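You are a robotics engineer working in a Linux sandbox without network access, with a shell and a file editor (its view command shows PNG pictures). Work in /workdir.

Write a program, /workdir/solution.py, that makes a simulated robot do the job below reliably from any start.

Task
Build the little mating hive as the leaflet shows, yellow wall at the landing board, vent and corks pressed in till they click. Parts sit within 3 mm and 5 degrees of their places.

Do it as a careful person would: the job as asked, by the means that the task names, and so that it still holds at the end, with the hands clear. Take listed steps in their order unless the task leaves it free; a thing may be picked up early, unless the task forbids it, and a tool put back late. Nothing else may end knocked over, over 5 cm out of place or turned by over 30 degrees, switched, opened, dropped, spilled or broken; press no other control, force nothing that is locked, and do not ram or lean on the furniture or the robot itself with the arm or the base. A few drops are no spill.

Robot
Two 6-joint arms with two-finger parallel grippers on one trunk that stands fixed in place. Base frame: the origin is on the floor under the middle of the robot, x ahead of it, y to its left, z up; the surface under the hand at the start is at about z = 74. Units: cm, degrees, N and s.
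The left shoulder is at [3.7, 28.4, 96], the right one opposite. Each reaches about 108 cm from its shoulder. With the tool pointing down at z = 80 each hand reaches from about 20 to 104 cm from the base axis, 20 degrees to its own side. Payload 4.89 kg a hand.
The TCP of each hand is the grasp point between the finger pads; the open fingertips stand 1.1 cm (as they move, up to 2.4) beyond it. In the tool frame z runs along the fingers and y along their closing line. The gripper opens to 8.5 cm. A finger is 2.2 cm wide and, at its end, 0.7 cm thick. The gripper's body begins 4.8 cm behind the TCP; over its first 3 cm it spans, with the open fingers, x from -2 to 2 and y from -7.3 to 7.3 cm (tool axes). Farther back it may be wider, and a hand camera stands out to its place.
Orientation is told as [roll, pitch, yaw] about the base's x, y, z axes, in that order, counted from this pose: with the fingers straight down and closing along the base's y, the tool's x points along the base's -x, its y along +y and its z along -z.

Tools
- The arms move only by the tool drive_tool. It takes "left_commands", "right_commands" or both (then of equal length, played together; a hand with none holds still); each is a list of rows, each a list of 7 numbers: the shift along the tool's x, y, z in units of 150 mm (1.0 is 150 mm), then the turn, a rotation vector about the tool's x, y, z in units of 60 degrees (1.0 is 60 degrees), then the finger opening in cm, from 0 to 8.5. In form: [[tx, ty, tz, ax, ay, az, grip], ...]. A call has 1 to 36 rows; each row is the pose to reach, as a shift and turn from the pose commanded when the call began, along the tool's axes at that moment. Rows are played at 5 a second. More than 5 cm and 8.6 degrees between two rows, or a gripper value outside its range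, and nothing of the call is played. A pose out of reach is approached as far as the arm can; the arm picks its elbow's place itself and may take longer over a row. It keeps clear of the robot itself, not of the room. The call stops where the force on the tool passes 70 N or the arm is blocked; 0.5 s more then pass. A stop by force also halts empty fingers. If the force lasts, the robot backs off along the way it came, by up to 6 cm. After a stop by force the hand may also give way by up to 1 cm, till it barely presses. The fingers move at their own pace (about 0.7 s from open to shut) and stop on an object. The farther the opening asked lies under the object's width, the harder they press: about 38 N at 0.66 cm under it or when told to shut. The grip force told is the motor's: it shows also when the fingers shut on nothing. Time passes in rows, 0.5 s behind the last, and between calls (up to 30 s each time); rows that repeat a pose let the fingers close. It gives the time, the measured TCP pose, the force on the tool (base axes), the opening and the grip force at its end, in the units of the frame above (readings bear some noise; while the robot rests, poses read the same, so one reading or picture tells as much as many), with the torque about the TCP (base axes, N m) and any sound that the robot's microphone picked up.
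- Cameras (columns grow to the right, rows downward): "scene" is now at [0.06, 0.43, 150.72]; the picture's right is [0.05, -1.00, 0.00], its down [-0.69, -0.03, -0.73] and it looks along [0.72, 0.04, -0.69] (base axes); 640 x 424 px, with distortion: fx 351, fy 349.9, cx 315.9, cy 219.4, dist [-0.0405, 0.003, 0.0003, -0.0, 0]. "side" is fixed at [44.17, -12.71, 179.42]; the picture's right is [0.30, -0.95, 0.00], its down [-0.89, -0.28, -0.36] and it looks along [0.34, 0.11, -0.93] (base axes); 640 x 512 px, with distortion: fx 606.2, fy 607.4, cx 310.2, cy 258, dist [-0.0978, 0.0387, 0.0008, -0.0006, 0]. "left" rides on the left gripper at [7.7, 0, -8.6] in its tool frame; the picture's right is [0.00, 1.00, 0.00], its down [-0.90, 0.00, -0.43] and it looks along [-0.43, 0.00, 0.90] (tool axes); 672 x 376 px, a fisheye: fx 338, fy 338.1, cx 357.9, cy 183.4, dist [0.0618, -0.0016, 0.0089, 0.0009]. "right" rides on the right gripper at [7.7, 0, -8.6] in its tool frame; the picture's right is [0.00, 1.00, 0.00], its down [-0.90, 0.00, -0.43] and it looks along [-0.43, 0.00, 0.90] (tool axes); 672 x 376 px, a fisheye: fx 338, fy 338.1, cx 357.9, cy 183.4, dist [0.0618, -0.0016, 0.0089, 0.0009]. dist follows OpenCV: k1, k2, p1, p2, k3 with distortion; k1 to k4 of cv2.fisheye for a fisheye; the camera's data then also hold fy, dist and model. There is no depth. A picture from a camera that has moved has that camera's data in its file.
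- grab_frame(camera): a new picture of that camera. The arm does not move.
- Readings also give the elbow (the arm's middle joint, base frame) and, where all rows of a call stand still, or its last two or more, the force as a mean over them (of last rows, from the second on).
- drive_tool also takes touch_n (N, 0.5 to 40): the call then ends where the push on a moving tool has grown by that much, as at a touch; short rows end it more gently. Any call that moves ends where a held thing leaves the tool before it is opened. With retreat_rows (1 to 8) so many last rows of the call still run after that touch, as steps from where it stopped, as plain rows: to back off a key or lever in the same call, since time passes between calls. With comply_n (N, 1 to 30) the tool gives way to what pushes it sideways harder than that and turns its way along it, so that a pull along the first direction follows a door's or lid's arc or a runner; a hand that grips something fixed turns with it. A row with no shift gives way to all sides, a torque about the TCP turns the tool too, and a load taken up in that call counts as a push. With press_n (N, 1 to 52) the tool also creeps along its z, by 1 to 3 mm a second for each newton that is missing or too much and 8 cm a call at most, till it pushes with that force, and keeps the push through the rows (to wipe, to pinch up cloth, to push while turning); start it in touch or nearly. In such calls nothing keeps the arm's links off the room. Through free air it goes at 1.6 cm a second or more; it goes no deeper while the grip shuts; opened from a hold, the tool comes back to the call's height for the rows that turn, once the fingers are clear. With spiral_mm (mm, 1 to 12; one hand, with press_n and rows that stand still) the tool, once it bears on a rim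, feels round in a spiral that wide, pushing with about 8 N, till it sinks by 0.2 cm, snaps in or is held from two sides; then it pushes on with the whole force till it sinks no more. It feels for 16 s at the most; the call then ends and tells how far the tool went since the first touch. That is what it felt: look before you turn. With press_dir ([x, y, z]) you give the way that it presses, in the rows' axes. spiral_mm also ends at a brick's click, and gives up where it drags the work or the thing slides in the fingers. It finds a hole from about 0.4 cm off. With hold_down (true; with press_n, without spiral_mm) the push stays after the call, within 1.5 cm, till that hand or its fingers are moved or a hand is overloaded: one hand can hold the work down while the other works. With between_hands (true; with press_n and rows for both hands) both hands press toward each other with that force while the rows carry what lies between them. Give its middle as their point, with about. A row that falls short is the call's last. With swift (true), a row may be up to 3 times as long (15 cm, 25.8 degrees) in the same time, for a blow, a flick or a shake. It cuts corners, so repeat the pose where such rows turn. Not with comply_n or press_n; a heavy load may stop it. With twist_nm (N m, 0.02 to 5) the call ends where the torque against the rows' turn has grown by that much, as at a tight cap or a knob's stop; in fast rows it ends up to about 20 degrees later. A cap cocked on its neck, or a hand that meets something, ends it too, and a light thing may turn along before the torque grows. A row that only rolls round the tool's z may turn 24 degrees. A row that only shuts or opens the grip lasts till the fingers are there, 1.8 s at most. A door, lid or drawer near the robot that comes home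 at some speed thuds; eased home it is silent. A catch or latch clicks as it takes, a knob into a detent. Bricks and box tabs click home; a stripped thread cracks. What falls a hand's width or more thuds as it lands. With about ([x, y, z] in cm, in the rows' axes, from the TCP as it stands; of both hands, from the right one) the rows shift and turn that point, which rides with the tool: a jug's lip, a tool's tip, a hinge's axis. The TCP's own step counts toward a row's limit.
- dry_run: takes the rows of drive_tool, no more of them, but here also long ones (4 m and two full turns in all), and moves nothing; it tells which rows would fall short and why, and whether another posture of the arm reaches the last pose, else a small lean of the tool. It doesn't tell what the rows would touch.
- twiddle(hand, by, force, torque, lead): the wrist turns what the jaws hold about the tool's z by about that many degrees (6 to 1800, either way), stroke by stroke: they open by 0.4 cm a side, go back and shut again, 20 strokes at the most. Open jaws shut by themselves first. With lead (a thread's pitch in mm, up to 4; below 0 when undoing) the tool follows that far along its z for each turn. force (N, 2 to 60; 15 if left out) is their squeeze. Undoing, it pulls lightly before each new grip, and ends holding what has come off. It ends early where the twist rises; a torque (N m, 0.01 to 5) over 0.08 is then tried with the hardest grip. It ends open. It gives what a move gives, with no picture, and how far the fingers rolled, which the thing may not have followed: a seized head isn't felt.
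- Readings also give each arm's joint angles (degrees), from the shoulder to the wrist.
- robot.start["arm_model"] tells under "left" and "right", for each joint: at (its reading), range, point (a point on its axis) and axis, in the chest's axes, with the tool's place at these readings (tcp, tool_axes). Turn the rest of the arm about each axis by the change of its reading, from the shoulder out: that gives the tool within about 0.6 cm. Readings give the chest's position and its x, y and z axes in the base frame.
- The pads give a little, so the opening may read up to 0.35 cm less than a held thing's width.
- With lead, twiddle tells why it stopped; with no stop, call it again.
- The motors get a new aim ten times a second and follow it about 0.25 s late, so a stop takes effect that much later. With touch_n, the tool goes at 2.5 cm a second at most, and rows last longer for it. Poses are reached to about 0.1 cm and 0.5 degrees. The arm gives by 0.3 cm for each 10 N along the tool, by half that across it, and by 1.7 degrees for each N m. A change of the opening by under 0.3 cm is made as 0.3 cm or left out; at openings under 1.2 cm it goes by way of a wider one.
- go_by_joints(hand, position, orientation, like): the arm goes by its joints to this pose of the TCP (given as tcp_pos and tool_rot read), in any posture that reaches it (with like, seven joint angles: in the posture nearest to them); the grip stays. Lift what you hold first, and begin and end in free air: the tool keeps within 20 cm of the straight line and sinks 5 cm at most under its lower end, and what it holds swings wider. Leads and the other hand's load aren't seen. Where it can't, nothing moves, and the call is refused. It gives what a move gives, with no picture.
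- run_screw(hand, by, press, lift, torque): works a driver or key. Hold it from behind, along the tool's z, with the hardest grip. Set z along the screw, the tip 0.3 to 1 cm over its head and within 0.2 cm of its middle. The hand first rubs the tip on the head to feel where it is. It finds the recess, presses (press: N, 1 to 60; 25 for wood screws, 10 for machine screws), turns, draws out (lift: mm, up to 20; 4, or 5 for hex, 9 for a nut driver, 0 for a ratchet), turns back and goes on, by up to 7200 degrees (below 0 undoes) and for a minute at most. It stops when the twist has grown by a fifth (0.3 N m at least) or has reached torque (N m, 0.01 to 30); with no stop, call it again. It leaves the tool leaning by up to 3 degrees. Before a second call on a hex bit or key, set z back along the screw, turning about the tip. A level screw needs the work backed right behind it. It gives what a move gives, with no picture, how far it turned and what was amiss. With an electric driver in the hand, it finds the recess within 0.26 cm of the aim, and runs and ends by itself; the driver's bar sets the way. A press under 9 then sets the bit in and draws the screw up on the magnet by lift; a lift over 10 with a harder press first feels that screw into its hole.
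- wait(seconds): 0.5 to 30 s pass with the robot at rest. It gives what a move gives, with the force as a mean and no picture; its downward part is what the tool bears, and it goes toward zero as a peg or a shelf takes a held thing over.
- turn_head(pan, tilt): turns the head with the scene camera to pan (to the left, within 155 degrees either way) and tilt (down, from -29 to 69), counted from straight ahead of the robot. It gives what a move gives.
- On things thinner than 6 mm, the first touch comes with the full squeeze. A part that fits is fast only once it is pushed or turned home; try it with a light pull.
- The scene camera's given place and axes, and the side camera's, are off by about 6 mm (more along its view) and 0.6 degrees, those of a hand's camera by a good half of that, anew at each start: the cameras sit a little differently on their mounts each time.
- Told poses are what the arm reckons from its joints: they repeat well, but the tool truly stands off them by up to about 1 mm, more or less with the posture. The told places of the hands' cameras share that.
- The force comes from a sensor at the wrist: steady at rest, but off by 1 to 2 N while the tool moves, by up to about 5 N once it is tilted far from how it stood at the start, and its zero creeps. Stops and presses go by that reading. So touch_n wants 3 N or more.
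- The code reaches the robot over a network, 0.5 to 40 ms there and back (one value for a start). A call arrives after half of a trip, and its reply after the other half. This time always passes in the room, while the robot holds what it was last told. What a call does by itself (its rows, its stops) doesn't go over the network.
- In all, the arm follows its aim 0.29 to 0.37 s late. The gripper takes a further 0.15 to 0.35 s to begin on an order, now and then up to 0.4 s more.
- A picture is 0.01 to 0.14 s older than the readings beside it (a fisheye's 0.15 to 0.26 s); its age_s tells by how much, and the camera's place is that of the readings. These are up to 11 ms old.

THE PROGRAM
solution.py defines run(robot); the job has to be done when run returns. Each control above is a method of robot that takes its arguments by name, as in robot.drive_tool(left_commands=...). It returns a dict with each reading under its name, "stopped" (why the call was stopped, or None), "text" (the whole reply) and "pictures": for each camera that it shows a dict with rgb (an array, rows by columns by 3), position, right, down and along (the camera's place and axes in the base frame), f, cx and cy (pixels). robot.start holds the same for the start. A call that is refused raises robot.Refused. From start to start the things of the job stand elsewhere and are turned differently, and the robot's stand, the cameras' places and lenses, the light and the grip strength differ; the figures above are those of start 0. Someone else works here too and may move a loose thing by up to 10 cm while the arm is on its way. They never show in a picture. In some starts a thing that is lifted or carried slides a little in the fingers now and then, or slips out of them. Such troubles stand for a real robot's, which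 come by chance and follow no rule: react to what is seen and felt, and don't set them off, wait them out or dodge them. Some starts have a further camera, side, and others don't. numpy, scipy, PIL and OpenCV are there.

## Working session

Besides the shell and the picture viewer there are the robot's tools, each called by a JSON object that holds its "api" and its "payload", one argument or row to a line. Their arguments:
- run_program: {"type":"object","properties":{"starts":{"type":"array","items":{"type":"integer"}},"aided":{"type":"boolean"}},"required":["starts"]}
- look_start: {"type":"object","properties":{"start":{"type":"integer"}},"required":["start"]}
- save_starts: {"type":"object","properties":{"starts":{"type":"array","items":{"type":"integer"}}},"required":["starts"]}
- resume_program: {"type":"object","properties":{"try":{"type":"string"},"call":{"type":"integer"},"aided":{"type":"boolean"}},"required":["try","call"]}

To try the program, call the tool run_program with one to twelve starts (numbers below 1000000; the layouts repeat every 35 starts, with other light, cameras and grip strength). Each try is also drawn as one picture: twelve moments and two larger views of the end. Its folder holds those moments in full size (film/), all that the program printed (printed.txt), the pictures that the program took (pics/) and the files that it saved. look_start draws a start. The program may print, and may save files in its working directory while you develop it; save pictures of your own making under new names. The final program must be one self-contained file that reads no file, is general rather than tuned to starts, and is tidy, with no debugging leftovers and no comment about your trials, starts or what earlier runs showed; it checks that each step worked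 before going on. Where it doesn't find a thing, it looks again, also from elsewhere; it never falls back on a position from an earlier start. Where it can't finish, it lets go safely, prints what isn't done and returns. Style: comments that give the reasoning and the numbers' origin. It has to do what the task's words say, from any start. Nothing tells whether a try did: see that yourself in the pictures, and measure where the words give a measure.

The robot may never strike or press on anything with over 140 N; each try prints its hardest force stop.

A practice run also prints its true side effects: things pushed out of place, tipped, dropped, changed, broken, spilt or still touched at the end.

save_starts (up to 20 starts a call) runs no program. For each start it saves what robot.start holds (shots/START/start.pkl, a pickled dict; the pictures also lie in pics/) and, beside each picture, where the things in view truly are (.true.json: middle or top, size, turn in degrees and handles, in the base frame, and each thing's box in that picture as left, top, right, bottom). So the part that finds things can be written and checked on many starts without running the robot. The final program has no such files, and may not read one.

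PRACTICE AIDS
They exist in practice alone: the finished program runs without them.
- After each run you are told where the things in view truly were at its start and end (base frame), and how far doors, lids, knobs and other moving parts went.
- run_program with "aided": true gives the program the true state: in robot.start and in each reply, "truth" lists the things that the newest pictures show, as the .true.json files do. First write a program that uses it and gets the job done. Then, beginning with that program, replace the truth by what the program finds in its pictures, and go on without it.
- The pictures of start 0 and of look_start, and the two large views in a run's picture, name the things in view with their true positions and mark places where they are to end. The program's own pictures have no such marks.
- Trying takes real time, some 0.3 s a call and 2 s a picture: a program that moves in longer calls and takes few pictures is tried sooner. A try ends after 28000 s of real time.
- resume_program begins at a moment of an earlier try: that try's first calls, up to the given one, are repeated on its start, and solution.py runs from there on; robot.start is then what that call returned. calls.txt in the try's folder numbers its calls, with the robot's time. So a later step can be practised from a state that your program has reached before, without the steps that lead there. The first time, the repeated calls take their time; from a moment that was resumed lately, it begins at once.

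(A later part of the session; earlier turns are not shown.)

```bash
cd /workdir && cat src/50_finding.py src/55_space.py
```

```text
# ---------------------------------------------------------------- finding things

def pads(arm, gap):
    """The open pads as a part: those of their edges that stand out clearly in the arm's own camera."""
    inner, tip = gap / 2 - 0.045, fingertip(gap) + 0.055
    shape = Shape(mirrored(-1.1, 1.1, inner, inner + 0.69, tip - 3.85, tip, xs=(1,)), spacing=0.15)
    (x, y, z), way = shape.edges[:, 0].T, abs(shape.edges[:, 1]).argmax(1)
    inside = abs(y) < inner + 0.1
    shape.edges = shape.edges[(way == 2) & (z < tip - 0.45) & ((x < 0) == inside)
                              | (way == 0) & (abs(x) < 0.6) & (z > tip - 0.1) & inside
                              | (way == 1) & (x > 0) & (z < tip - 1) & ~inside]
    return Part('pads', np.eye(4), shape, arm)


def slants(image, blur):
    """The direction of the colour change at each pixel as cosine and sine of twice its angle.

    Their length levels off at 1 for clear edges, so that no single strong edge outweighs the rest.
    """
    across, down = (cv2.Sobel(image, cv2.CV_32F, *order, scale=1 / 8) for order in ((1, 0), (0, 1)))
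    parts = cv2.GaussianBlur(np.dstack([dot(across, across) - dot(down, down), 2 * dot(across, down)]), (0, 0), blur)
    return parts / (norm(parts) + 100)[..., None]


def contrasts(view, directions, poses, edges):
    """For each pose of a body, at how many of its edge samples the colour changes right across the edge."""
    relative = inverse(view.camera()) @ poses
    place = edges[:, 0] @ relative[:, :3, :3].transpose(0, 2, 1) + relative[:, None, :3, 3]
    pixel = view.pixels(place)
    tangent = unit(view.pixels(place + 0.01 * edges[:, 1] @ relative[:, :3, :3].transpose(0, 2, 1)) - pixel)
    seen = sample(directions, pixel)
    return -np.sum(seen[..., 0] * (tangent[..., 0] ** 2 - tangent[..., 1] ** 2) + seen[..., 1] * 2 * tangent.prod(-1), 1)


def locate(views, part, spread, scenery, tries=4000):
    """Like fit, for one part that may be farther off than its edges lie apart: tries many poses first."""
    poses = screws(np.random.default_rng(0).uniform(-1, 1, (max(1, tries), 6)) @ spread.T)
    scores = np.zeros(len(poses))
    for view in views:
        edges, _ = visible_edges(view, part, scenery(view, part))
        if len(edges):
            stride = 1 + len(edges) * len(views) // 200
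            scores += stride * contrasts(view, slants(view.image, 1.5), part.seen_from(view) @ poses, edges[::stride])
    start, results = part.pose, []
    for pose in [np.eye(4), *poses[np.argsort(-scores)[:min(4, tries)]]]:
        part.pose = start @ pose
        fit(views, {part: spread}, scenery, means=[start])
        results.append((part.support, part.hits, part.pose))
    part.support, part.hits, part.pose = max(results, key=lambda result: result[0] * result[1])


def find_mount(arm, views):
    """Finds how the camera sits on its mount from where its own fingers show.

    The fingers stand still in all pictures, so the mean picture shows them against a blur.
    """
    fingers, steps = pads(arm, views[0].gap), np.arange(-1.1, 1.11, 0.1)
    shifts = np.array(list(itertools.product(steps, repeat=3)))
    poses = shifted(np.tile(views[0].tools[arm], (len(shifts), 1, 1)), -shifts @ views[0].told[:3, :3].T)
    arm.mount = np.zeros(6)
    scores = contrasts(views[0], slants(np.mean([view.image for view in views], 0), 1.0), poses, fingers.shape.edges)
    # A pad has several parallel edges, so the fit starts from a number of good shifts that lie apart.
    results = []
    for _ in range(10):
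        start = shifts[scores.argmax()]
        scores[norm(shifts - start) < 0.25] = -np.inf
        arm.mount = np.r_[start, 0, 0, 0]
        fit(views, {fingers: EXACT}, lambda view, part: joined([]), [arm], reaches=(3, 2, 1.5, 1.5))
        results.append((fingers.support, arm.mount))
    fingers.support, arm.mount = max(results, key=lambda result: result[0])
    return fingers


# Ranges of log(red / green) and log(green / blue), both counted from the table's, and of brightness.
COLOURS = {
    'table': ((-0.08, 0.2), (-0.1, 0.2), (40, 145)), 'pale': ((-0.5, -0.07), (-0.5, 0.1), (110, 255)),
    'yellow': ((-0.45, 0.05), (0.18, 2.0), (90, 255)), 'green': ((-1.3, -0.5), (-0.25, 0.4), (30, 255)),
    'blue': ((-1.2, -0.35), (-1.2, -0.5), (30, 255)),
}
PAINT = {'yellow wall': 'yellow', 'excluder': 'green', 'vent': 'blue'}      # all other parts are pale on top
CELL = 0.3                                  # a chart's cell


def hues(image):
    return -np.diff(np.log(image + 8), axis=-1)


def find_cast(views):
    """The table's hue in a camera: it is the brown that fills most of a picture from above."""
    pixels = np.vstack([view.image[::4, ::4].reshape(-1, 3) for view in views])
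    brown = ((hues(pixels) > 0.15) & (hues(pixels) < 0.7)).all(1) & (pixels.mean(1) < 140)
    return np.median(hues(pixels[brown]), 0)


def likeness(image, colour, cast):
    """1 where a pixel has the colour, fading to 0 just outside its ranges."""
    values = *np.moveaxis(hues(image) - cast, -1, 0), image.mean(-1)
    beyond = [np.maximum(low - value, value - high) / soft
              for value, (low, high), soft in zip(values, COLOURS[colour], (0.06, 0.15, 30))]
    return np.clip(1 - np.max(beyond, 0), 0, 1)


class Chart:
    """What some views show on level planes.  What truly lies in a plane shows alike in all of them."""

    def __init__(self, views, low, high, covers):
        self.views = views
        self.cells = np.stack(np.meshgrid(*(np.arange(a, b, CELL) for a, b in zip(low, high))), -1)
        self.depth_maps = [view.depth_map(covers(view)) for view in views]
        self.layers = {}

    def projections(self, height):
        """Each view's picture laid onto the plane, with a weight that prefers near, steep views."""
        points = np.dstack([self.cells, np.full(self.cells.shape[:2], height)])
        for view, depth_map in zip(self.views, self.depth_maps):
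            pixels, sight = view.project(points), view.camera()[:3, 3] - points
            clear = view.inside(pixels) & (sample(depth_map, pixels, cv2.INTER_NEAREST) > norm(sight) - 0.4)
            weight = clear * np.clip(unit(sight)[..., 2] * 25 / norm(sight), 0, 1) ** 2
            yield view, sample(cv2.GaussianBlur(view.image, (0, 0), 0.8), pixels), weight.astype(np.float32)

    def layer(self, height, colour):
        """Edge directions (two channels) and the colour's likeness in one plane."""
        key = round(height, 1), colour
        if key not in self.layers:
            total, weights = 0, 0.02
            for view, image, weight in self.projections(height):
                total = total + np.dstack([slants(image, 0.6), likeness(image, colour, view.arm.cast)]) * weight[..., None]
                weights = weights + weight
            self.layers[key] = np.ascontiguousarray(np.moveaxis(total, -1, 0) / weights, np.float32)
        return self.layers[key]

    def candidates(self, shape, colour, rest):
        """Scores and poses at which a shape's upper faces fit, best first.  rest is its pose at x = y = yaw = 0."""
        place = carry(rest, shape.edges[:, 0])
        along, one, other = (shape.edges[:, k] @ rest[:3, :3].T for k in (1, 2, 3))
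        upper = np.nonzero((np.maximum(one[:, 2], other[:, 2]) > 0.9)
                           & ~hidden(np.array([0, 0, 1e3]), place + 0.07 * (one + other), solids(rest, shape.opaque)))[0]
        upper = upper[np.unique(np.linspace(0, len(upper) - 1, 70).astype(int))]
        place, along, outward = place[upper], along[upper], (one + other)[upper]
        radius, place[:, 2] = norm(place[:, :2]).max(), place[:, 2].round(1)
        border = int((radius + 2) / CELL) + 2
        layers = {z: np.pad(self.layer(z, tint), ((0, 0), (border, border), (border, border)))
                  for z, tint in [(z, colour) for z in np.unique(place[:, 2])] + [(TABLE, 'table')]}
        rows, columns = self.cells.shape[:2]

        def window(point, channel):
            column, row = np.round(point[:2] / CELL).astype(int) + border
            return layers[point[2].round(1)][channel, row:row + rows, column:column + columns]

        # Much looks like a small part; the true one has the table round it.
        ring = [carry(frame(z=TABLE, yaw=angle), [radius + 1.5, 0, 0]) for angle in range(0, 360, 20)]
        apart = 0.3 + 0.7 * np.mean([window(point, 2) for point in ring], 0) if radius < 4 else 1
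        found = []
        # Neighbouring yaws move the part's far end by two cells; a round part needs one yaw.
        yaws = 1 if shape.round and rest[2, 2] > 0.9 else max(72, int(np.pi * radius / CELL))
        for yaw in np.linspace(0, 360, yaws, endpoint=False):
            turn = frame(yaw=yaw)
            edge, tint = np.zeros((2, rows, columns), np.float32)
            for point, way, out in zip(carry(turn, place), carry(turn, along), carry(turn, outward)):
                cv2.scaleAdd(window(point, 0), way[1] ** 2 - way[0] ** 2, edge, edge)
                cv2.scaleAdd(window(point, 1), -2 * way[0] * way[1], edge, edge)
                tint += window(point - out * [0.25, 0.25, 0], 2)
            score = apart * edge * tint / len(place) ** 2
            peaks = np.argwhere((score == cv2.dilate(score, np.ones((5, 5)))) & (score > 0.4 * score.max()) & (score > 0.03))
            found += [(score[row, column], *self.cells[row, column], yaw) for row, column in peaks]
        tried = []
        for score, x, y, yaw in sorted(found, reverse=True)[:3000]:
            if all(np.hypot(x - a, y - b) > 1.5 or abs(wrap(yaw - c)) > 25 for a, b, c in tried):
                tried.append((x, y, yaw))
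                yield score, frame(x, y, 0, yaw) @ rest


def products(first, second):
    """The six numbers of the symmetric product of two vectors, scaled so that dot products of them are true."""
    return (first[..., [0, 1, 2, 0, 0, 1]] * second[..., [0, 1, 2, 1, 2, 2]]
            + second[..., [0, 1, 2, 0, 0, 1]] * first[..., [0, 1, 2, 1, 2, 2]]) * np.float32([0.5] * 3 + [0.5 ** 0.5] * 3)


def along_line(points, ways):
    """Frames at some points whose x axes run along the given ways."""
    side = unit(np.cross(ways, [0.36, 0.48, 0.8]))
    poses = np.tile(np.eye(4), (len(points), 1, 1))
    poses[:, :3] = np.stack([ways, side, np.cross(ways, side), points], -1)
    return poses


class Space:
    """The edges that some views show in a block of space over the table, apart from those of known things.

    An edge through a point has to run along the picture's edge in every view.  So each cell sums a quadratic
    form over the views, which tells for any direction how well an edge that runs that way would fit.
    """

    def __init__(self, bench, views, low, high, colour):
        # The tallest that a fallen part gets is a frame standing on the hive.
        self.low = np.array([*low, TABLE + 0.1])
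        cells = np.stack(np.meshgrid(*(np.arange(a, b, CELL, dtype=np.float32) for a, b in zip(self.low, [*high, TABLE + 21])),
                                     indexing='ij'), -1)
        points = cells.reshape(len(cells), -1, 3)
        known, middle = bench.standing(core=True), [*(low + high) / 2, TABLE]
        total, weights = np.zeros((*points.shape[:2], 7), np.float32), 0.8
        for view in views:
            rays = view.rays(np.dstack(np.indices(view.image.shape[:2])[::-1]))
            right, down = unit(np.gradient(rays, axis=1)), unit(np.gradient(rays, axis=0))
            # The blur keeps an edge from falling between the cells.
            slant = slants(view.image, max(0.8, 0.35 * CELL * view.picture['f'] / norm(middle - view.camera()[:3, 3])))
            forms = -slant[..., :1] * (products(right, right) - products(down, down)) - 2 * slant[..., 1:] * products(right, down)
            unexplained = np.ones(view.image.shape[:2], np.float32)
            for part in bench.parts:
                edges, _ = visible_edges(view, part, bench.scenery(view, part))
                ends = view.project(carry(part.seen_from(view), edges[:, :1] + edges[:, 1:2] * [[-0.2], [0.2]]))
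                cv2.polylines(unexplained, ends.round().astype(np.int32), False, 0, 3)
            pixels, distance = view.project(points), norm(points - view.camera()[:3, 3])
            clear = view.inside(pixels) & (sample(view.depth_map(joined([bench.covers(view), known])), pixels, cv2.INTER_NEAREST) > distance - 0.6)
            weight = clear * sample(unexplained, pixels)
            layers = np.dstack([forms, likeness(view.image, colour, view.arm.cast)]).astype(np.float32)
            total += np.dstack([sample(layers[..., :4], pixels), sample(layers[..., 4:], pixels)]) * weight[..., None]
            weights = weights + weight
        self.field = (total / weights[..., None]).reshape(*cells.shape[:3], 7)
        self.field[[0, -1]] = self.field[:, [0, -1]] = self.field[:, :, [0, -1]] = 0
        for row in joined([known, bench.foreign]):
            half = row[3:6] @ abs(row[6:].reshape(3, 3)) + CELL
            block = tuple(slice(a, b) for a, b in zip(self.index(row[:3] - half), np.add(self.index(row[:3] + half), 1)))
            self.field[block][(abs((cells[block] - row[:3]) @ row[6:].reshape(3, 3).T) < row[3:6] + 0.2).all(-1)] = 0

    def index(self, points):
        cells = np.clip(((points - self.low) / CELL).round().astype(int), 0, np.array(self.field.shape[:3]) - 1)
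        return tuple(np.moveaxis(cells, -1, 0))

    def scores(self, poses, edges):
        """How well a body's edge samples fit, for each of its poses."""
        turned = poses[:, :3, :3].transpose(0, 2, 1).astype(np.float32)
        ways = edges[:, 1].astype(np.float32) @ turned
        found = self.field[self.index(edges[:, 0] @ turned + poses[:, None, :3, 3])]
        return np.mean(dot(found[..., :6], products(ways, ways)) * (0.3 + found[..., 6]), 1)

    def lines(self, count):
        """Frames that lie along the clearest straight edges."""
        strength = norm(self.field[..., :6]) * (0.3 + self.field[..., 6])
        best = np.unravel_index(np.argpartition(-strength.ravel(), 20000)[:20000], strength.shape)
        forms = (self.field[best][:, :6] / ([1] * 3 + [2 ** 0.5] * 3))[:, [[0, 3, 4], [3, 1, 5], [4, 5, 2]]]
        lines = along_line(self.low + CELL * np.transpose(best), np.linalg.eigh(forms)[1][..., 2])
        scores = self.scores(lines, np.array([[[x, 0, 0], [1, 0, 0]] for x in np.linspace(-0.9, 0.9, 7)]))
        for _ in range(count):
            line = lines[scores.argmax()]
            offsets = carry(inverse(line), lines[:, :3, 3])
            scores[(norm(offsets[:, 1:]) < 0.6) & (abs(offsets[:, 0]) < 6)] = -1
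            yield line

    def candidates(self, shape):
        """Poses at which a shape fits, best first: each of its edges is laid along each line and rolled about it."""
        random = np.random.default_rng(0)
        sharp = shape.edges[dot(shape.edges[:, 2], shape.edges[:, 3]) < 0.5]
        few, many = (random.permutation(sharp)[:count] for count in (50, 150))
        anchors = inverse(along_line(many[:, 0], many[:, 1] * random.choice([-1, 1], (len(many), 1))))
        layings = (screws(np.outer(np.arange(0, 360, 4), np.eye(6)[3]))[:, None] @ anchors).reshape(-1, 4, 4)
        middle, found = frame(*shape.middle), []
        for line in self.lines(40):
            poses = line @ layings
            poses = poses[np.argsort(-self.scores(poses, few))[:12]]
            for step in (0.8, 0.6, 0.4, 0.25, 0.15):
                nudges = screws(random.normal(size=(80, 6)) * step * ([0.6] * 3 + [40 / shape.radius] * 3) * (random.random((80, 6)) < 0.5))
                tries = np.concatenate([poses[:, None], poses[:, None] @ middle @ nudges @ inverse(middle)], 1)
                scores = self.scores(tries.reshape(-1, 4, 4), many).reshape(len(poses), -1)
                poses = tries[np.arange(len(poses)), scores.argmax(1)]
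            found += zip(scores.max(1), poses)
        tried = []
        for _, pose in sorted(found, key=lambda candidate: -candidate[0]):
            # Poses count as the same if they agree in the middle and in the way that the thinnest side faces.
            place, facing = carry(pose, shape.middle), pose[:3, (shape.high - shape.low).argmin()]
            if all(norm(place - other) > 1 or abs(facing @ way) < 0.95 for other, way in tried):
                tried.append((place, facing))
                yield pose
```

```bash
cd /workdir && cat src/60_bench.py src/75_righting.py
```

```text
# ---------------------------------------------------------------- what stands on the table

# The leaflet's parts, those first that are hardest to mistake for another.
BILL = ['roof', 'floor', 'crown board', 'feeder', 'yellow wall', 'excluder', *['frame'] * 4, 'white wall',
        'end wall', 'end wall', 'gate', 'vent', 'cork', 'cork']
AREA = (45, -70), (112, 85)                 # the part of the room that the hands can work in


def rest_pose(name):
    return frame(z=TABLE - (RACKS[name][0][0][2] if name in RACKS else 0))


def squared(shape, pose):
    """A pose turned about the shape's middle until the axis that is nearest to the vertical stands vertical."""
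    up = pose[:3, abs(pose[2, :3]).argmax()]
    middle, axis = frame(*carry(pose, shape.middle)), np.cross(up * np.sign(up[2]), [0, 0, 1])
    return middle @ screw([0, 0, 0, *unit(axis) * np.degrees(np.arcsin(norm(axis)))]) @ inverse(middle) @ pose


def distinct(guesses, distance):
    """Those guesses that lie apart from all before them."""
    return [there for index, there in enumerate(guesses)
            if all(norm(there.middle() - other.middle()) > distance for other in guesses[:index])]


class Bench:
    """The parts, their racks and whatever else is in the way."""

    def __init__(self):
        self.parts, self.racks = [], {}
        self.foreign = joined([])
        self.margins = np.full((1, 1), np.inf)      # how far each cell of the area lies inside the table's edge
        self.front = AREA[0][0]                     # x of the table's edge toward the robot

    def named(self, *names):
        return [part for part in self.parts if part.name in names]

    def nearest(self, name, pose):
        return min(self.named(name), key=lambda part: norm(part.pose[:3, 3] - pose[:3, 3]), default=None)

    def standing(self, but=(), core=False):
        """The solids of the racks and of the parts that no hand holds."""
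        return joined([solids(part.pose, part.shape.opaque if core else part.shape.boxes)
                       for part in self.parts if not part.arm and part not in but] + list(self.racks.values()))

    def obstacles(self, but=()):
        top = solids(np.eye(4), [box(self.front - 0.3, 150, -150, 150, TABLE - 10, TABLE)])
        return joined([self.standing(but), self.foreign, top])

    def covers(self, view, but=()):
        return joined([view.hands] + [solids(part.seen_from(view), part.shape.opaque)
                                      for part in self.parts if part.arm and part not in but])

    def scenery(self, view, part):
        """What may hide a part in a view."""
        if part.name == 'pads':
            return joined([])
        return joined([self.covers(view, [part]), self.standing([part], core=True)])

    def chart(self, views, area=AREA, but=()):
        return Chart(views, *area, lambda view: joined([self.covers(view), self.standing(but, core=True)]))

    def find(self, name, shape, chart, rest, but=()):
        """The best place for such a part that no known part takes, or None if nothing looks like it."""
        taken = self.standing(but, core=True)

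        def scenery(view, part):
            rack = solids(part.pose, RACKS[name] if rest[2, 2] > 0.9 and rest[2, 3] > TABLE else [])
            return joined([self.covers(view), taken, rack])

        vacant = (found for found in chart.candidates(shape, PAINT.get(name, 'pale'), rest)
                  if self.room(found[1][:2, 3]) > 1 and clearance(solids(found[1], shape.opaque), taken) > -0.3)
        merits = {}
        for score, pose in itertools.islice(vacant, 16):
            part = Part(name, pose, shape)
            fit(chart.views, {part: STANDING}, scenery)
            LOG.append('%d/%d/%d'%(100*score,100*part.support,part.hits))
            # Half of a long wall's upper edges are those of its notches, which show little contrast.
            if score * part.support > (0.1 if name in ('yellow wall', 'white wall') else 0.22):
                merits[part] = score * part.merit()
        best = max(merits, key=merits.get, default=None)
        if best:
            locate(chart.views, best, STANDING, scenery)
            best.pose = slid(rest, best.pose)
        return best if best and best.support > 0.4 else None

    def follow(self, views, part, spread=None, tries=4000):
        """Fits a part that rests near where it was last seen: it may have slid and turned on its support."""
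        before, spins = part.pose, part.shape.round and abs(part.pose[2, 2]) > 0.999
        if spread is None:
            spread = doubt(0.6, 0.6, 0.06, 0.1, 0.1, 0.1 if spins else 3, about=inverse(before) @ frame(*part.middle()))
        locate(views, part, spread, self.scenery, tries)
        part.pose = slid(before, part.pose)

    def fallen_guesses(self, name, views, area, hints):
        """Guesses at a part that may lie any way up: first those that lie square on something, then those that lean."""
        shape, others = SHAPES[name], self.obstacles()

        def guess(pose):
            there, turn = Part(name, pose), 30 / shape.radius
            for _ in range(2):
                fit(views, {there: doubt(0.5, 0.5, 0.5, turn, turn, turn, about=frame(*shape.middle))}, self.scenery, reaches=(6, 3, 1.5))
            return there

        def possible(pose, slack):
            return abs(clearance(solids(pose, shape.opaque), others)) < slack and self.room(carry(pose, shape.middle)) > 0

        poses = (pose for pose in Space(self, views, *area, PAINT.get(name, 'pale')).candidates(shape) if possible(pose, 1.2))
        rough = distinct(sorted(map(guess, [*hints, *itertools.islice(poses, 8)]), key=Part.merit, reverse=True), 1.0)
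        leaning = sorted((guess(there.pose @ turn) for there in rough[:3] for turn in shape.look_alikes()), key=Part.merit)
        leaning, square = [there for there in leaning if possible(there.pose, 0.7)][-12:], []
        for there in leaning:
            pose = squared(shape, there.pose)
            if np.radians(norm(between(pose, there.pose)[3:])) * shape.radius < 0.8:
                lying = shape.on_table(pose)
                square.append(Part(name, lying if pose[2, 3] - lying[2, 3] < 0.4 else pose))
                self.follow(views, square[-1], tries=0)
        return square, leaning

    def guesses(self, part, views, area, places):
        """Where a lost part may be, the likeliest first: at one of some places, upright within an area, or fallen there."""
        chart, standing = self.chart(views, area), [Part(part.name, place, part.shape) for place in places]
        for there, place in zip(standing, places):
            fit(views, {there: doubt(0.2, 0.1, 0.03, 0.3, 0.3, 0.5)}, self.scenery, reaches=(4, 2.5, 1.5))
            there.pose = slid(place, there.pose)
        for rest in [frame(z=TABLE)] + [rest_pose(part.name)] * (part.name in RACKS):
            standing += filter(None, [self.find(part.name, part.shape, chart, rest)])
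        hints = [there.pose for there in standing if there.support > 0.25]
        square, leaning = ([], []) if part.name == 'floor' else self.fallen_guesses(part.name, views, area, hints)
        # The more a pose is free to move, the more edges it finds anywhere.
        ranked = [(there.merit() * bonus, there) for group, bonus in ((standing, 1.15), (square, 1.12), (leaning, 1)) for there in group]
        return [there for _, there in sorted(ranked, key=lambda guess: -guess[0])]

    def missing(self):
        return [name for index, name in enumerate(BILL) if BILL[:index].count(name) >= len(self.named(name))]

    def take_stock(self, views, fingers):
        """Finds the parts that are still missing, and fits all parts and the cameras' mounts together.

        Large parts come first: they tell the mounts' turn and what is hidden, which sharpens the chart for the rest.
        """
        for wanted in (BILL[:4], BILL[:13], BILL):
            chart = self.chart(views)
            for name in filter(wanted.__contains__, self.missing()):
                LOG.append('\n'+name)
                part = self.find(name, SHAPES[name], chart, rest_pose(name))
                if part:
                    self.parts.append(part)
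                    if name in RACKS:
                        self.racks[part] = solids(part.pose, RACKS[name])
            doubts = {**{part: STANDING for part in self.parts}, **{part: EXACT for part in fingers}}
            fit(views, doubts, self.scenery, [part.arm for part in fingers], reaches=(5, 3, 2, 1.5, 1.5))
            for part in self.parts:
                part.pose = part.home = slid(rest_pose(part.name), part.pose)
            self.map_table(self.chart(views))

    def map_table(self, chart):
        """Maps the table, and what stands on it that is no known part."""
        votes, sights = 0, 0
        for view, image, weight in chart.projections(TABLE):
            votes, sights = votes + weight * likeness(image, 'table', view.arm.cast), sights + weight
        seen, share = sights > 0.02, votes / (sights + 1e-6)
        # The table is the convex outline of the largest patch that the views agree on and of the parts.
        agreed = cv2.morphologyEx(np.uint8(seen & (share > 0.6)), cv2.MORPH_OPEN, np.ones((5, 5)))
        patch = max(cv2.findContours(agreed, cv2.RETR_EXTERNAL, cv2.CHAIN_APPROX_SIMPLE)[0], key=cv2.contourArea)[:, 0]
        outline = np.vstack([patch, *[(part.pose[:2, 3] - AREA[0]) / CELL for part in self.parts]])
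        table = cv2.fillConvexPoly(np.zeros_like(agreed), cv2.convexHull(outline.astype(np.int32)), 1)
        self.margins = cv2.distanceTransform(table, cv2.DIST_L2, 5) * CELL
        self.front = AREA[0][0] + CELL * np.median(table[table.any(1)].argmax(1))
        strange = cv2.morphologyEx(np.uint8(seen & (share < 0.15) & (self.margins > 1.5)), cv2.MORPH_OPEN, np.ones((5, 5)))
        # Each foreign thing counts as twice as tall as it is wide, up to the leaflets' 28 cm, in strips 3 cm wide.
        count, labels, stats, _ = cv2.connectedComponentsWithStats(strange)
        blocks = []
        for label, row in itertools.product(range(1, count), range(0, len(labels), 10)):
            cells = chart.cells[row:row + 10][labels[row:row + 10] == label]
            height = min(28, 2 * CELL * np.sqrt(stats[label, cv2.CC_STAT_AREA]))
            if len(cells):
                blocks.append([[*cells.min(0), TABLE], [*cells.max(0), TABLE + height]])
        self.foreign = solids(np.eye(4), blocks)

    def room(self, points):
        """How far points lie inside the table's edge."""
        cell = np.clip((np.asarray(points)[..., :2] - AREA[0]) / CELL, 0, np.array(self.margins.shape[::-1]) - 1).astype(int)
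        return self.margins[cell[..., 1], cell[..., 0]]


# ---------------------------------------------------------------- planning for a fallen part

# The leans at which a part may be let go.  At small ones it falls onto its foot; from its side it is taken again.
LEANS = {'vent': (0, 20, 35, 50, 65, 75, 90, 135, 180), 'cork': (0, 20, 35, 75, 90, 180), 'feeder': (0, 20, 90, 180)}
FLAT = 200                                  # stands for the lean of a board that is laid down flat, or let go to fall flat
WEIGHT = 0.007                              # of a cubic cm: a long wall weighs 1.4 N


class Pinch(Grip):
    """A grip anywhere on a part.  The hand comes to it and leaves it along its fingers."""

    def backed(self, pose, distance):
        return pose @ frame(z=-distance)


def rests(part):
    """The attitudes in which a part may be let go on the table, the most upright first, each with its lean."""
    middle = frame(*part.shape.middle)
    attitudes = [(abs(lean), frame(pitch=lean)) for size in LEANS.get(part.name, (0,)) for lean in {size, -size}]
    if part.name not in (*LEANS, 'floor', 'crown board', 'roof'):
        attitudes += [(FLAT + tilt, frame(roll=tilt) @ frame(yaw=spin, roll=face))
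                      for tilt in (0, 30, 50) for spin in range(0, 360, 90 if tilt else 360) for face in (90, -90)]
    return [(lean, raised(part.shape.on_table(middle @ attitude @ inverse(middle)), -TABLE)) for lean, attitude in attitudes]


def face_pairs(shape):
    """Where a shape has two faces that the fingers can span: frames with y along the closing line, and half sizes."""
    for one, other, order in itertools.product(shape.boxes, shape.boxes, ([0, 1, 2], [2, 0, 1], [1, 2, 0])):
        low, high = np.maximum(one[0], other[0]), np.minimum(one[1], other[1])
        low[order[1]], high[order[1]] = one[0, order[1]], other[1, order[1]]
        face, half = frame(*(low + high) / 2), (high - low)[order] / 2
        face[:3, :3] = np.eye(3)[:, order]
        if half.min() > 0.1 and half[1] < 3.7 and (not shape.round or order[1] == 1):
            yield face, half * [not shape.round, 1, 1]          # a disc meets the pads along a line


def bites(tips, half):
    """By how much pads with their ends at some poses would have to be off to miss a face."""
    across, along = tips[:, ::2, 0][:, :2], tips[:, ::2, 2][:, :2]
    middle, half = tips[:, ::2, 3][:, :2] - 1.85 * along, half[::2]
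    return np.min([*(half + 1.1 * abs(across) + 1.85 * abs(along) - abs(middle)).T,
                   1.1 + abs(across) @ half - abs(dot(middle, across)), 1.85 + abs(along) @ half - abs(dot(middle, along))], 0)


def lowest(poses, boxes):
    """The height of the lowest corner of some boxes, for each of their poses."""
    boxes, up = np.array(boxes), poses[:, 2, :3]
    return (up @ boxes.mean(1).T - abs(up) @ (boxes[:, 1] - boxes[:, 0]).T / 2).min(1) + poses[:, 2, 3]


def pinches(part, most, count=2500):
    """Random pinches of a fallen part that allow to set it down at so much lean at most, as costs, sides, turns, poses and widths."""
    random, shape, found = np.random.default_rng(0), part.shape, []
    weight = WEIGHT * np.prod(np.diff(shape.boxes, axis=1), -1).sum()
    useful = [(lean, rest) for lean, rest in rests(part) if lean <= most]
    # An end wall is a plain board, the same either way up.
    variants = [np.eye(4), frame(z=shape.high[2], roll=180)] if part.name == 'end wall' else turns(part.name)[:6 if shape.round else 1]
    for (face, half), turn in itertools.product(face_pairs(shape), variants):
        tips = screws(random.integers(0, 72, (count, 1)) * 5.0 * np.eye(6)[4]) @ screws(random.integers(0, 2, (count, 1)) * 180.0 * np.eye(6)[5])
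        tips[:, :3, 3] = random.uniform(-1, 1, (count, 3)) * (half + 1.2) * [1, 0, 1]
        width, lying = 2 * half[1], part.pose @ turn @ face @ tips
        # Fingers that would end in the table are drawn back to just over it.
        sunk = TABLE + 0.1 - lowest(lying, [slab(1.1, half[1] + 0.65, -1, 0)])
        tips[:, :3, 3] -= tips[:, :3, 2] * np.where(lying[:, 2, 2] < -0.3, np.maximum(sunk, 0) / np.maximum(-lying[:, 2, 2], 0.3), 0)[:, None]
        bite = np.clip(bites(tips, half), 1e-3, 1.5)
        # The weight turns a part between the pads the more easily, the farther off its middle they are.
        lever = norm((tips[:, :3, 3] - bite[:, None] * tips[:, :3, 2] - carry(inverse(face), shape.middle))[:, ::2])
        poses = face @ tips @ frame(z=-fingertip(width))
        setting = np.min([np.where(lowest(rest @ poses, hand_boxes(width + 0.8)) > 0.1, lean / 15 + 1 + (rest @ poses)[:, 2, 2], np.inf)
                          for lean, rest in useful], 0)
        lying = part.pose @ turn @ poses
        costs = np.where((bite > 0.22) & (lying[:, 2, 2] < 0.1), (0.7 + weight * lever / 3) / bite + setting + 1 + lying[:, 2, 2], np.inf)
        costs += (1 - (part.pose @ turn)[2, 2]) / 2
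        for side in SIDES:
            found += [(cost, side, turn, pose, width) for cost, pose in zip(costs + strain(side, lying, 8), poses) if cost < np.inf]
    return sorted(found, key=lambda pinch: pinch[0])


def stands(bench, part, places, side, grip):
    """Poses at some free places in which a hand can set down a part that it holds by a grip, the best first."""
    others, obstacles = joined([bench.standing([part]), bench.foreign]), bench.obstacles([part])
    for lean, rest in rests(part):
        if lowest((rest @ grip.pose)[None], hand_boxes(grip.release)) > 0.03:
            poses = (places[:, None] @ turns(part.name) @ rest).reshape(-1, 4, 4)
            costs = np.linspace(0, 3, len(poses)) + strain(side, poses @ grip.pose, 7)
            costs += (lean >= FLAT) * abs(poses[:, 0, 3] - bench.front - 12) / 8         # near the edge, to be slid there
            for pose in poses[np.argsort(costs)[:np.isfinite(costs).sum()]][:1500:3]:
                hands = (arm_solids(side, grip.backed(pose @ grip.pose, back), grip.release) for back in (0, 5))
                roomy = lean < 100 or (clearance(solids(pose, part.shape.boxes), others, 6) > 5
                                       and bench.room(carry(pose, part.shape.edges[:, 0])).min() > 4)
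                if roomy and all(clearance(hand, others) > 1 and clearance(hand, obstacles) > 0 for hand in hands):
                    yield pose


def righting(bench, part, anyhow=False):
    """The best plan to take a fallen part so that it can be set down more upright, or anyhow; or None."""
    obstacles, own, failures = bench.obstacles([part]), solids(np.eye(4), part.shape.boxes), 0
    places = spare_places(bench, part)
    for cost, side, turn, pose, width in pinches(part, np.inf if anyhow else max(0, lean_of(part.pose) - 30)):
        if clearance(solids(pose, hand_boxes(width + 0.3)), own) < 0.12:
            continue
        lying = part.pose @ turn @ pose
        for spare in (2.0, 0.8):
            grip = Pinch(pose, width, min(8.5, width + spare), width + 0.8, cost)
            if all(clearance(solids(grip.backed(pose, back), hand_boxes(gap)), own) > 0.12
                   and clearance(arm_solids(side, grip.backed(lying, back), gap), obstacles) > 0.06
                   for gap, back in ((width + 0.3, 0), *((grip.opening, back) for back in (0, 1.5, 3, 5)))):
                place = next(stands(bench, part, places, side, grip), None)
                if (place is not None and route(side, PARKED[side], grip.backed(lying, 5), grip.opening, joined([]), bench.obstacles())
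                        and route(side, raised(lying, 3), raised(place, 3) @ pose, width, solids(inverse(pose), part.shape.boxes), obstacles)):
                    return Plan(side, grip, turn, 0, cost)
                failures += 1
                break
        if failures == 25:
            break
    return None


def dragging(bench, part):
    """How to slide a flat part under the fingertips until it stands over the table's edge and can be pinched there.

    Gives the arm's side, its opening and its poses, or None.  At first the part may still lie on other things.
    """
    if part.shape.round:
        return None
    start, others, step = part.middle(), joined([bench.standing([part]), bench.foreign]), 0.7
    flat = part.shape.on_table(squared(part.shape, part.pose))
    outline = carry(flat, part.shape.edges[:, 0]) - start
    gap = min(5.0, np.sort(part.shape.high - part.shape.low)[1] - 3.2)
    top = start[2] + np.ptp(outline[:, 2]) / 2 + fingertip(gap)
    # The part ends 3 cm over the edge, but its middle stays 2 cm inside.
    edge, touching = bench.front + max(2.0, -outline[:, 0].min() - 3), min(0.4, clearance(part.solids(), others) - 0.15)
    trial = copy.copy(bench)
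    trial.parts = [other for other in bench.parts if other is not part]

    def shift(cell):
        return np.array([max(step * cell[0], edge - start[0]), step * cell[1], 0])

    def room(pose, cell):
        return clearance(solids(shifted(pose, shift(cell)), part.shape.boxes), others, 0.5)

    ways, queue, tried = {(0, 0): [(0, 0)]}, [((0, 0), False)], []
    for cell, landed in queue:              # breadth first
        if landed and start[0] + step * cell[0] <= edge and all(abs(cell[1] - other) > 4 for other in tried):
            tried.append(cell[1])
            if righting(trial, Part(part.name, shifted(flat, shift(cell)))):
                for yaw, side in itertools.product((0, 45, -45, 90, -90, 135, -135), SIDES):
                    poses = np.array([shifted(tool(*start[:2], top, yaw), shift(each)) for each in ways[cell]])
                    if strain(side, poses, 5).max() < 1 and all(clearance(arm_solids(side, pose, gap), others) > 0.5 for pose in poses[::3]):
                        return side, gap, list(poses)
        for near in ((cell[0] + x, cell[1] + y) for x, y in ((-1, 0), (0, 1), (0, -1), (1, 0), (-1, 1), (-1, -1), (1, 1), (1, -1))):
            if (near not in ways and len(ways[cell]) < 90 and start[0] + step * near[0] > edge - step
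                    and bench.room(start + shift(near) + [4, 0, 0]) > 5.5):
                free = room(flat, near) > 0.4
                if free or not landed and room(part.pose, near) > touching:
                    ways[near] = ways[cell] + [near]
                    queue.append((near, free))
    return None
```

```bash
cd /workdir && cat src/70_planning.py
```

```text
# ---------------------------------------------------------------- planning

SIDES = ('left', 'right')
PARKED = {'left': tool(38, 54, 108), 'right': tool(38, -54, 108)}

# How each part is held: its width there, the opening on the way in and on letting go, the lowest
# height that the pads may reach, and the places (x, y) and tool yaws to choose from.  The depths
# follow from the room beside the part in its rack and in the hive.
ACROSS, ALONG, ANY = (0, 180), (90, -90), range(0, 360, 30)
HOLDS = {
    'floor': (2.25, 4.4, 4.4, 11.35, [(x, y) for x in (-10.475, 10.475) for y in (-5.675, 5.675)], ALONG),
    'vent': (1.6, 3.8, 3.0, 1.0, [(0, 0)], ANY),
    'end wall': (1.0, 3.0, 2.6, 6.4, [(0, 0), (-2, 0), (2, 0)], ACROSS),
    'yellow wall': (1.0, 3.0, 2.6, 6.4, [(0, 0), (-3.5, 0), (3.5, 0)], ACROSS),
    'white wall': (1.0, 3.0, 2.6, 6.4, [(0, 0), (-3.5, 0), (3.5, 0)], ACROSS),
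    'gate': (5.4, 7.0, 6.2, 3.7, [(0, 0)], ALONG),
    'feeder': (1.0, 2.4, 1.8, 8.2, [(0, 0)], ACROSS),
    'excluder': (0.6, 2.8, 1.3, 8.35, [(0, 0), (-2, 0), (2, 0)], ACROSS),
    'frame': (1.7, 2.6, 2.1, 7.4, [(0, 0), (-2, 0), (2, 0)], ACROSS),
    'crown board': (1.6, 3.8, 3.0, 0.85, [(0, 0), (0, -2.5), (0, 2.5)], ALONG),
    'cork': (3.0, 5.2, 4.2, 0.72, [(0, 0)], ANY),
    'roof': (1.7, 3.9, 3.2, 3.95, [(0, 0), (-2, 0), (2, 0)], ACROSS),
}
# Where the fingers have no room at the very end, a part that is guided by then is let go a little early.
DROPS = {'frame': (0, 0.25, 0.5), 'excluder': (0, 0.25, 0.5), 'gate': (2.3,)}


class Grip:
    """A way to hold a part: the tool's pose in the part's frame, and the openings that go with it."""

    def __init__(self, pose, width, opening, release, cost):
        self.pose, self.width, self.opening, self.release, self.cost = pose, width, opening, release, cost

    def backed(self, pose, distance):
        """Where the hand is, so far before it takes hold or after it has let go."""
        return raised(pose, distance)


@functools.cache
def grips(name, fine=False):
    """All ways to hold a part.  A tilt about the closing line lengthens the reach, but upright is best."""
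    width, opening, release, lowest, places, yaws = HOLDS[name]
    tilts = (17,) if name == 'gate' else range(-45, 46, 3 if fine else 15)
    # The posts stand over a wall's ends by 0.5 cm; the hand keeps another 0.6 off them for feeling its way in.
    half = SHAPES[name].high[0]
    posts = mirrored(half - 1.1, half + 1.5, -1.2, 1.2, 0, POST_TOP - DECK, ys=(1,)) if name.endswith('wall') else []
    found = []
    for (x, y), yaw, tilt in itertools.product(places, range(0, 360, 5) if fine and yaws is ANY else yaws, tilts):
        tips = tool(x, y, lowest + 1.1 * abs(np.sin(np.radians(tilt))), yaw, tilt)
        if name == 'gate':
            # No finger fits between gate and wall: the pads take its edges, flush with its inner face.
            tips = tips @ frame(x=1.1 - 0.13)
        pose = tips @ frame(z=-fingertip(width))
        if (clearance(solids(pose, hand_boxes(opening)[2:]), solids(np.eye(4), SHAPES[name].boxes)) > 0.02
                and clearance(solids(pose, hand_boxes(width)), solids(np.eye(4), posts)) > 0):
            off_middle = 0 if name == 'floor' else np.hypot(x, y)
            found.append(Grip(pose, width, opening, release, (tilt / 20) ** 2 + 0.3 * off_middle))
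    return found


def turns(name):
    """The turns about the vertical that leave a part the same."""
    yaws = ANY if SHAPES[name].round else (0,) if name in ('floor', 'yellow wall', 'white wall') else ACROSS
    return np.array([frame(yaw=yaw) for yaw in yaws])


def strain(side, poses, height):
    """A cost for reaching poses and the ones so much higher: 0 when easy, infinite when out of reach."""
    spare = np.minimum(spare_reach(side, poses), spare_reach(side, raised(poses, height)))
    return np.where(spare > 0, np.maximum(0, 1 - spare / 5), np.inf)


def lift_for(part):
    """How far a part has to rise straight up to be out of its rack."""
    return max(3.0, RACKS[part.name][-1][1][2] + 1.3) if part.name in RACKS else 3.0


def hover_for(name, seat):
    """How far over its seat a part is lined up."""
    return ENTRIES[name][0] + 1.6 - seat[2, 3]


def hand_room(side, pose, gap, obstacles, height):
    """The least room round a hand that comes straight down to a pose from so much higher."""
    return min(clearance(arm_solids(side, raised(pose, step), gap), obstacles) for step in np.linspace(0, height, 4))


class Plan:
    """Which arm takes a part how, and where the part ends."""

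    def __init__(self, side, grip, turn, drop, cost):
        self.side, self.grip, self.turn, self.drop, self.cost = side, grip, turn, drop, cost


def takings(part, obstacles):
    """The arms and grips with which a part can be taken where it stands, with their costs.

    At the end of the reach or in a tight corner, only a grip between the usual ones may fit.
    """
    options = []
    for choice in (grips(part.name), grips(part.name, fine=True)):
        poses = part.pose @ np.array([grip.pose for grip in choice])
        for side in SIDES:
            for grip, pose, cost in zip(choice, poses, strain(side, poses, max(lift_for(part), 5.0))):
                room = hand_room(side, pose, grip.opening, obstacles, 6.0) if cost < np.inf else 0
                if room > 0.08:
                    options.append((grip.cost + cost + max(0, 0.5 - room), side, grip))
        if options:
            break
    return options


def plans(part, target, hover, obstacles):
    """Ways to bring a part to a target, the best first."""
    variants, ranked = turns(part.name), []
    for cost, side, grip in takings(part, obstacles):
        ends = target @ variants @ grip.pose
        swing = 1 - ends[:, :3, 1] @ (part.pose @ grip.pose)[:3, 1]
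        costs = cost + strain(side, ends, hover + 1) + 0.1 * swing + abs(posture(side, ends)[1]) / 600
        ranked += [(total, side, grip, turn) for total, turn in zip(costs, variants) if total < np.inf]
    ranked.sort(key=lambda option: option[0])
    for batch in range(0, len(ranked), 60):
        found = []
        for cost, side, grip, turn in ranked[batch:batch + 60]:
            for drop in DROPS.get(part.name, (0,)):
                room = min(hand_room(side, raised(target @ turn @ grip.pose, drop), gap, obstacles, hover)
                           for gap in (grip.width, grip.release))
                if room > 0.06:
                    found.append(Plan(side, grip, turn, drop, cost + max(0, 0.5 - room)))
                    break
        yield from sorted(found, key=lambda plan: plan.cost)


def route(side, start, goal, gap, load, obstacles, sag=0.0, margin=1.3):
    """Rows from one pose to another that keep the hand and its load (solids in the tool frame) clear, or None.

    The way leads straight up, across and straight down; the longer ones rise higher and pull in
    toward the shoulder, where the arm has more room to turn.  On the way across, the load also
    stays clear if it hangs lower by the sag.
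    """
    def room(pose, sunk=0.0):
        bodies = [arm_solids(side, pose, gap), moved(pose, load), moved(raised(pose, -sunk), load)]
        return clearance(joined(bodies), obstacles, margin + 0.1)

    def corners(pose, height, pull):
        rises = [rise for rise in np.linspace(0, height - pose[2, 3], 12) if spare_reach(side, raised(pose, rise)) > least]
        inward = unit(SHOULDER[:2] * [1, 1 if side == 'left' else -1] - pose[:2, 3])
        return [pose, raised(pose, max(rises, default=0)), shifted(pose, [*(pull * inward), height - pose[2, 3]])]

    @functools.cache
    def passable(first, second, need, sunk):
        poses = np.array(line(side, np.reshape(first, (4, 4)), np.reshape(second, (4, 4)), 2.0))
        return spare_reach(side, poses).min() > least - 0.2 and all(room(pose, sunk) > need for pose in poses)

    needs = [min(margin, room(start) - 0.1), margin, margin, margin, min(margin, room(goal) - 0.1)]
    pulls, least = (0, 7, 16, 28), min(0, spare_reach(side, start) - 0.05)
    for rise, one, other in sorted(itertools.product((0, 2, 4, 7, 10, 14, 19), pulls, pulls),
                                   key=lambda way: 2 * way[0] + way[1] + way[2]):
        height = max(start[2, 3], goal[2, 3]) + rise
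        points = corners(start, height, one) + corners(goal, height, other)[::-1]
        legs = [leg for leg in zip(points, points[1:], needs, (0, sag / 2, sag, sag / 2, 0)) if norm(between(*leg[:2])) > 1e-3]
        if all(passable(tuple(first.ravel()), tuple(second.ravel()), need, sunk) for first, second, need, sunk in legs):
            return [pose for first, second, *_ in legs for pose in line(side, first, second, 4.0) + [second]]
    return route(side, start, goal, gap, load, obstacles, sag - 1.5) if sag > 1 else None


def skim(side, start, goal, gap, load, obstacles):
    """Rows that carry a load toward a goal just over the table, for as far as that way is free.

    It rises by up to 3 cm over low things and ends 8 cm short of the goal.
    """
    way, rows = goal[:2, 3] - start[:2, 3], [start]
    for distance in np.arange(1.5, norm(way) - 8, 1.5):
        ahead = (shifted(start, [*distance * unit(way), rise]) for rise in (0, 1.5, 3) if start[2, 3] + rise > rows[-1][2, 3] - 0.1)
        pose = next((pose for pose in ahead if strain(side, pose, 10) < 1
                     and clearance(joined([arm_solids(side, pose, gap), moved(pose, load)]), obstacles) > 2), None)
        if pose is None:
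            break
        rows += [raised(rows[-1], pose[2, 3] - rows[-1][2, 3])] * int(pose[2, 3] > rows[-1][2, 3] + 0.1) + [pose]
    return rows[1:]


def best_plan(part, target, hover, obstacles):
    """The best way to bring a part to a target for which there is also a free route, or None."""
    for plan in itertools.islice(plans(part, target, hover, obstacles), 12):
        start = raised(part.pose @ plan.grip.pose, lift_for(part))
        goal = raised(target @ plan.turn @ plan.grip.pose, hover)
        if route(plan.side, start, goal, plan.grip.width, solids(inverse(plan.grip.pose), part.shape.boxes), obstacles):
            return plan
    return None


def target_for(name, seat, hive):
    """Where a part is brought to.  The gate keeps a little off the wall, which it would scrape on its way down."""
    return hive.pose @ frame(y=-0.7 if name == 'gate' else 0) @ seat


def footprint(rows):
    """Points 1 cm apart over the outlines of some solids, seen from above."""
    outlines = []
    for row in rows:
        ticks = [np.linspace(-half, half, int(2 * half) + 2) for half in row[3:6]]
        outlines.append(row[:3] + np.stack(np.meshgrid(*ticks), -1).reshape(-1, 3) @ row[6:].reshape(3, 3))
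    return np.unique(np.vstack([np.zeros((0, 3)), *outlines])[:, :2].round(1), axis=0)


def distances(poses, shape, rows):
    """For each of many standing poses of a shape, how far it keeps from some solids, seen from above."""
    if not len(rows):
        return np.full(len(poses), np.inf)
    own = footprint(solids(np.eye(4), shape.boxes))
    points = own @ poses[:, :2, :2].transpose(0, 2, 1) + poses[:, None, :2, 3]
    return KDTree(footprint(rows)).query(points, distance_upper_bound=20)[0].min(1)


MOVABLE = ('vent', 'cork', 'feeder')        # small things that may be set aside and stand safely anywhere
ELBOW_ROOM = 4.0                            # so far a small thing must stand from others for the hand to take it


def workable(bench, site, in_way, steps):
    """Goes through the steps in thought, with the floor at a site: can every part be brought to it?"""
    if not all(takings(part, bench.obstacles([part])) for part in in_way):
        return False
    trial, hive = copy.copy(bench), Part('floor', site, bench.named('floor')[0].shape)
    trial.parts = [part for part in bench.parts if part.name != 'floor' and part not in in_way] + [hive]
    for name, seat in steps:
        part = trial.nearest(name, site @ seat)
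        if part:
            obstacles = trial.obstacles([part, *trial.named(*MOVABLE)])
            if not (takings(part, obstacles) if name in MOVABLE else
                    best_plan(part, target_for(name, seat, hive), hover_for(name, seat), obstacles)):
                return False
            trial.parts.remove(part)
        hive.shape = hive.shape.plus(SHAPES[name], seat)
    return True


def building_sites(bench, steps):
    """Places for the floor from which every part can be reached, best first, each with the parts in its way.

    The racks lie within the right arm's reach and the covers within the left one's, and the floor
    mostly stands too far out for both; so it is moved to where the two arms' reaches overlap.
    """
    floor = bench.named('floor')[0]
    sites = np.array([floor.pose] + [frame(x, y, TABLE, yaw) for yaw in (-90, -80, -100, 0, 90, 180)
                                     for x in np.arange(55, 90, 1.0) for y in np.arange(-40, 40, 1.5)])
    plate = np.array([[x, y, 0, 1] for x in (-11.6, 11.6) for y in (-6.8, 6.8)])
    edge = bench.room((sites @ plate.T).transpose(0, 2, 1)).min(1)
    sites, edge = sites[edge > 0.9], edge[edge > 0.9]
    loose = bench.named(*MOVABLE)
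    apart = distances(sites, floor.shape, joined([bench.standing([floor, *loose]), bench.foreign]))
    # The hand is 15 cm wide where it takes the gate by its edges.
    usable = (apart > 1.0) & (distances(sites, floor.shape, joined([part.solids() for part in bench.named('gate')])) > 5.5)
    sites, cost = sites[usable], (np.maximum(0, 2.5 - edge) + np.maximum(0, 2.5 - apart))[usable] / 2
    in_way = np.array([distances(sites, floor.shape, part.solids()) < ELBOW_ROOM for part in loose]).reshape(len(loose), -1)
    cost += 1.5 * in_way.sum(0)

    def easiest(options, targets, hover):
        return np.min([np.full(len(sites), np.inf)] + [(cost + strain(side, ends @ grip.pose, hover + 1))
                                                       for cost, side, grip in options for ends in targets], 0)

    shift = norm(sites[:, :2, 3] - floor.pose[:2, 3]) + abs(wrap(heading(sites) - heading(floor.pose))) / 5
    cost += np.where(shift > 0, 1 + shift / 40 + easiest(takings(floor, bench.obstacles([floor])), [sites], 10), 0)
    built = floor.shape
    options = {part: takings(part, bench.obstacles([part, floor, *loose])) for part in bench.parts if part is not floor}
    for name, seat in steps:
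        hive, hover = solids(np.eye(4), built.boxes), hover_for(name, seat)

        @functools.cache
        def fitting(grip):
            return [seat @ turn for turn in turns(name)[::3 if SHAPES[name].round else 1]
                    if clearance(solids(raised(seat @ turn @ grip.pose, max(DROPS.get(name, (0,)))), hand_boxes(grip.release)), hive) > 0.06]

        for part in bench.named(name):
            best = np.min([np.full(len(sites), np.inf)] + [easiest([option], [sites @ end for end in fitting(option[2])], hover)
                                                           for option in options[part]], 0)
            # A small thing can be passed from one arm to the other by way of the table.
            cost += (np.minimum(best, 3) if name in MOVABLE else best) / len(bench.named(name))
        built = built.plus(SHAPES[name], seat)
    for _ in range(40):
        if not np.isfinite(cost).any():
            return
        site, blocking = sites[cost.argmin()], [part for part, blocks in zip(loose, in_way[:, cost.argmin()]) if blocks]
        if workable(bench, site, blocking, steps):
            yield site, blocking
        cost[norm(sites[:, :2, 3] - site[:2, 3]) + abs(wrap(heading(sites) - heading(site))) / 5 < 2.2] = np.inf


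def spare_places(bench, part, keep_clear=joined([]), sides=SIDES):
    """Free places on the table to set a part down, best first: near, roomy and in reach of the given arms."""
    places = np.array([frame(x, y, TABLE, yaw) for yaw in ((0,) if part.shape.round else (0, 90, 180, -90))
                       for x in np.arange(55, 92, 1.5) for y in np.arange(-60, 70, 1.5)])
    corners = np.array([[x, y, 0, 1] for x, y in itertools.product(*zip(part.shape.low[:2], part.shape.high[:2]))])
    edge = bench.room((places @ corners.T).transpose(0, 2, 1)).min(1)
    apart = distances(places, part.shape, joined([bench.standing([part]), bench.foreign, keep_clear]))
    cost = norm(places[:, :2, 3] - part.home[:2, 3]) / 30 + np.maximum(0, 7 - apart) + np.maximum(0, 7 - edge) / 2
    cost[(apart < ELBOW_ROOM - 1) | (edge < 2)] = np.inf
    strains = np.array([strain(side, places @ tool(0, 0, part.shape.high[2] + 2), 6) for side in sides])
    cost += strains.min(0) + 2 * np.minimum(strains.max(0), 1.5)
    return places[np.argsort(cost)[:np.isfinite(cost).sum()]]
```

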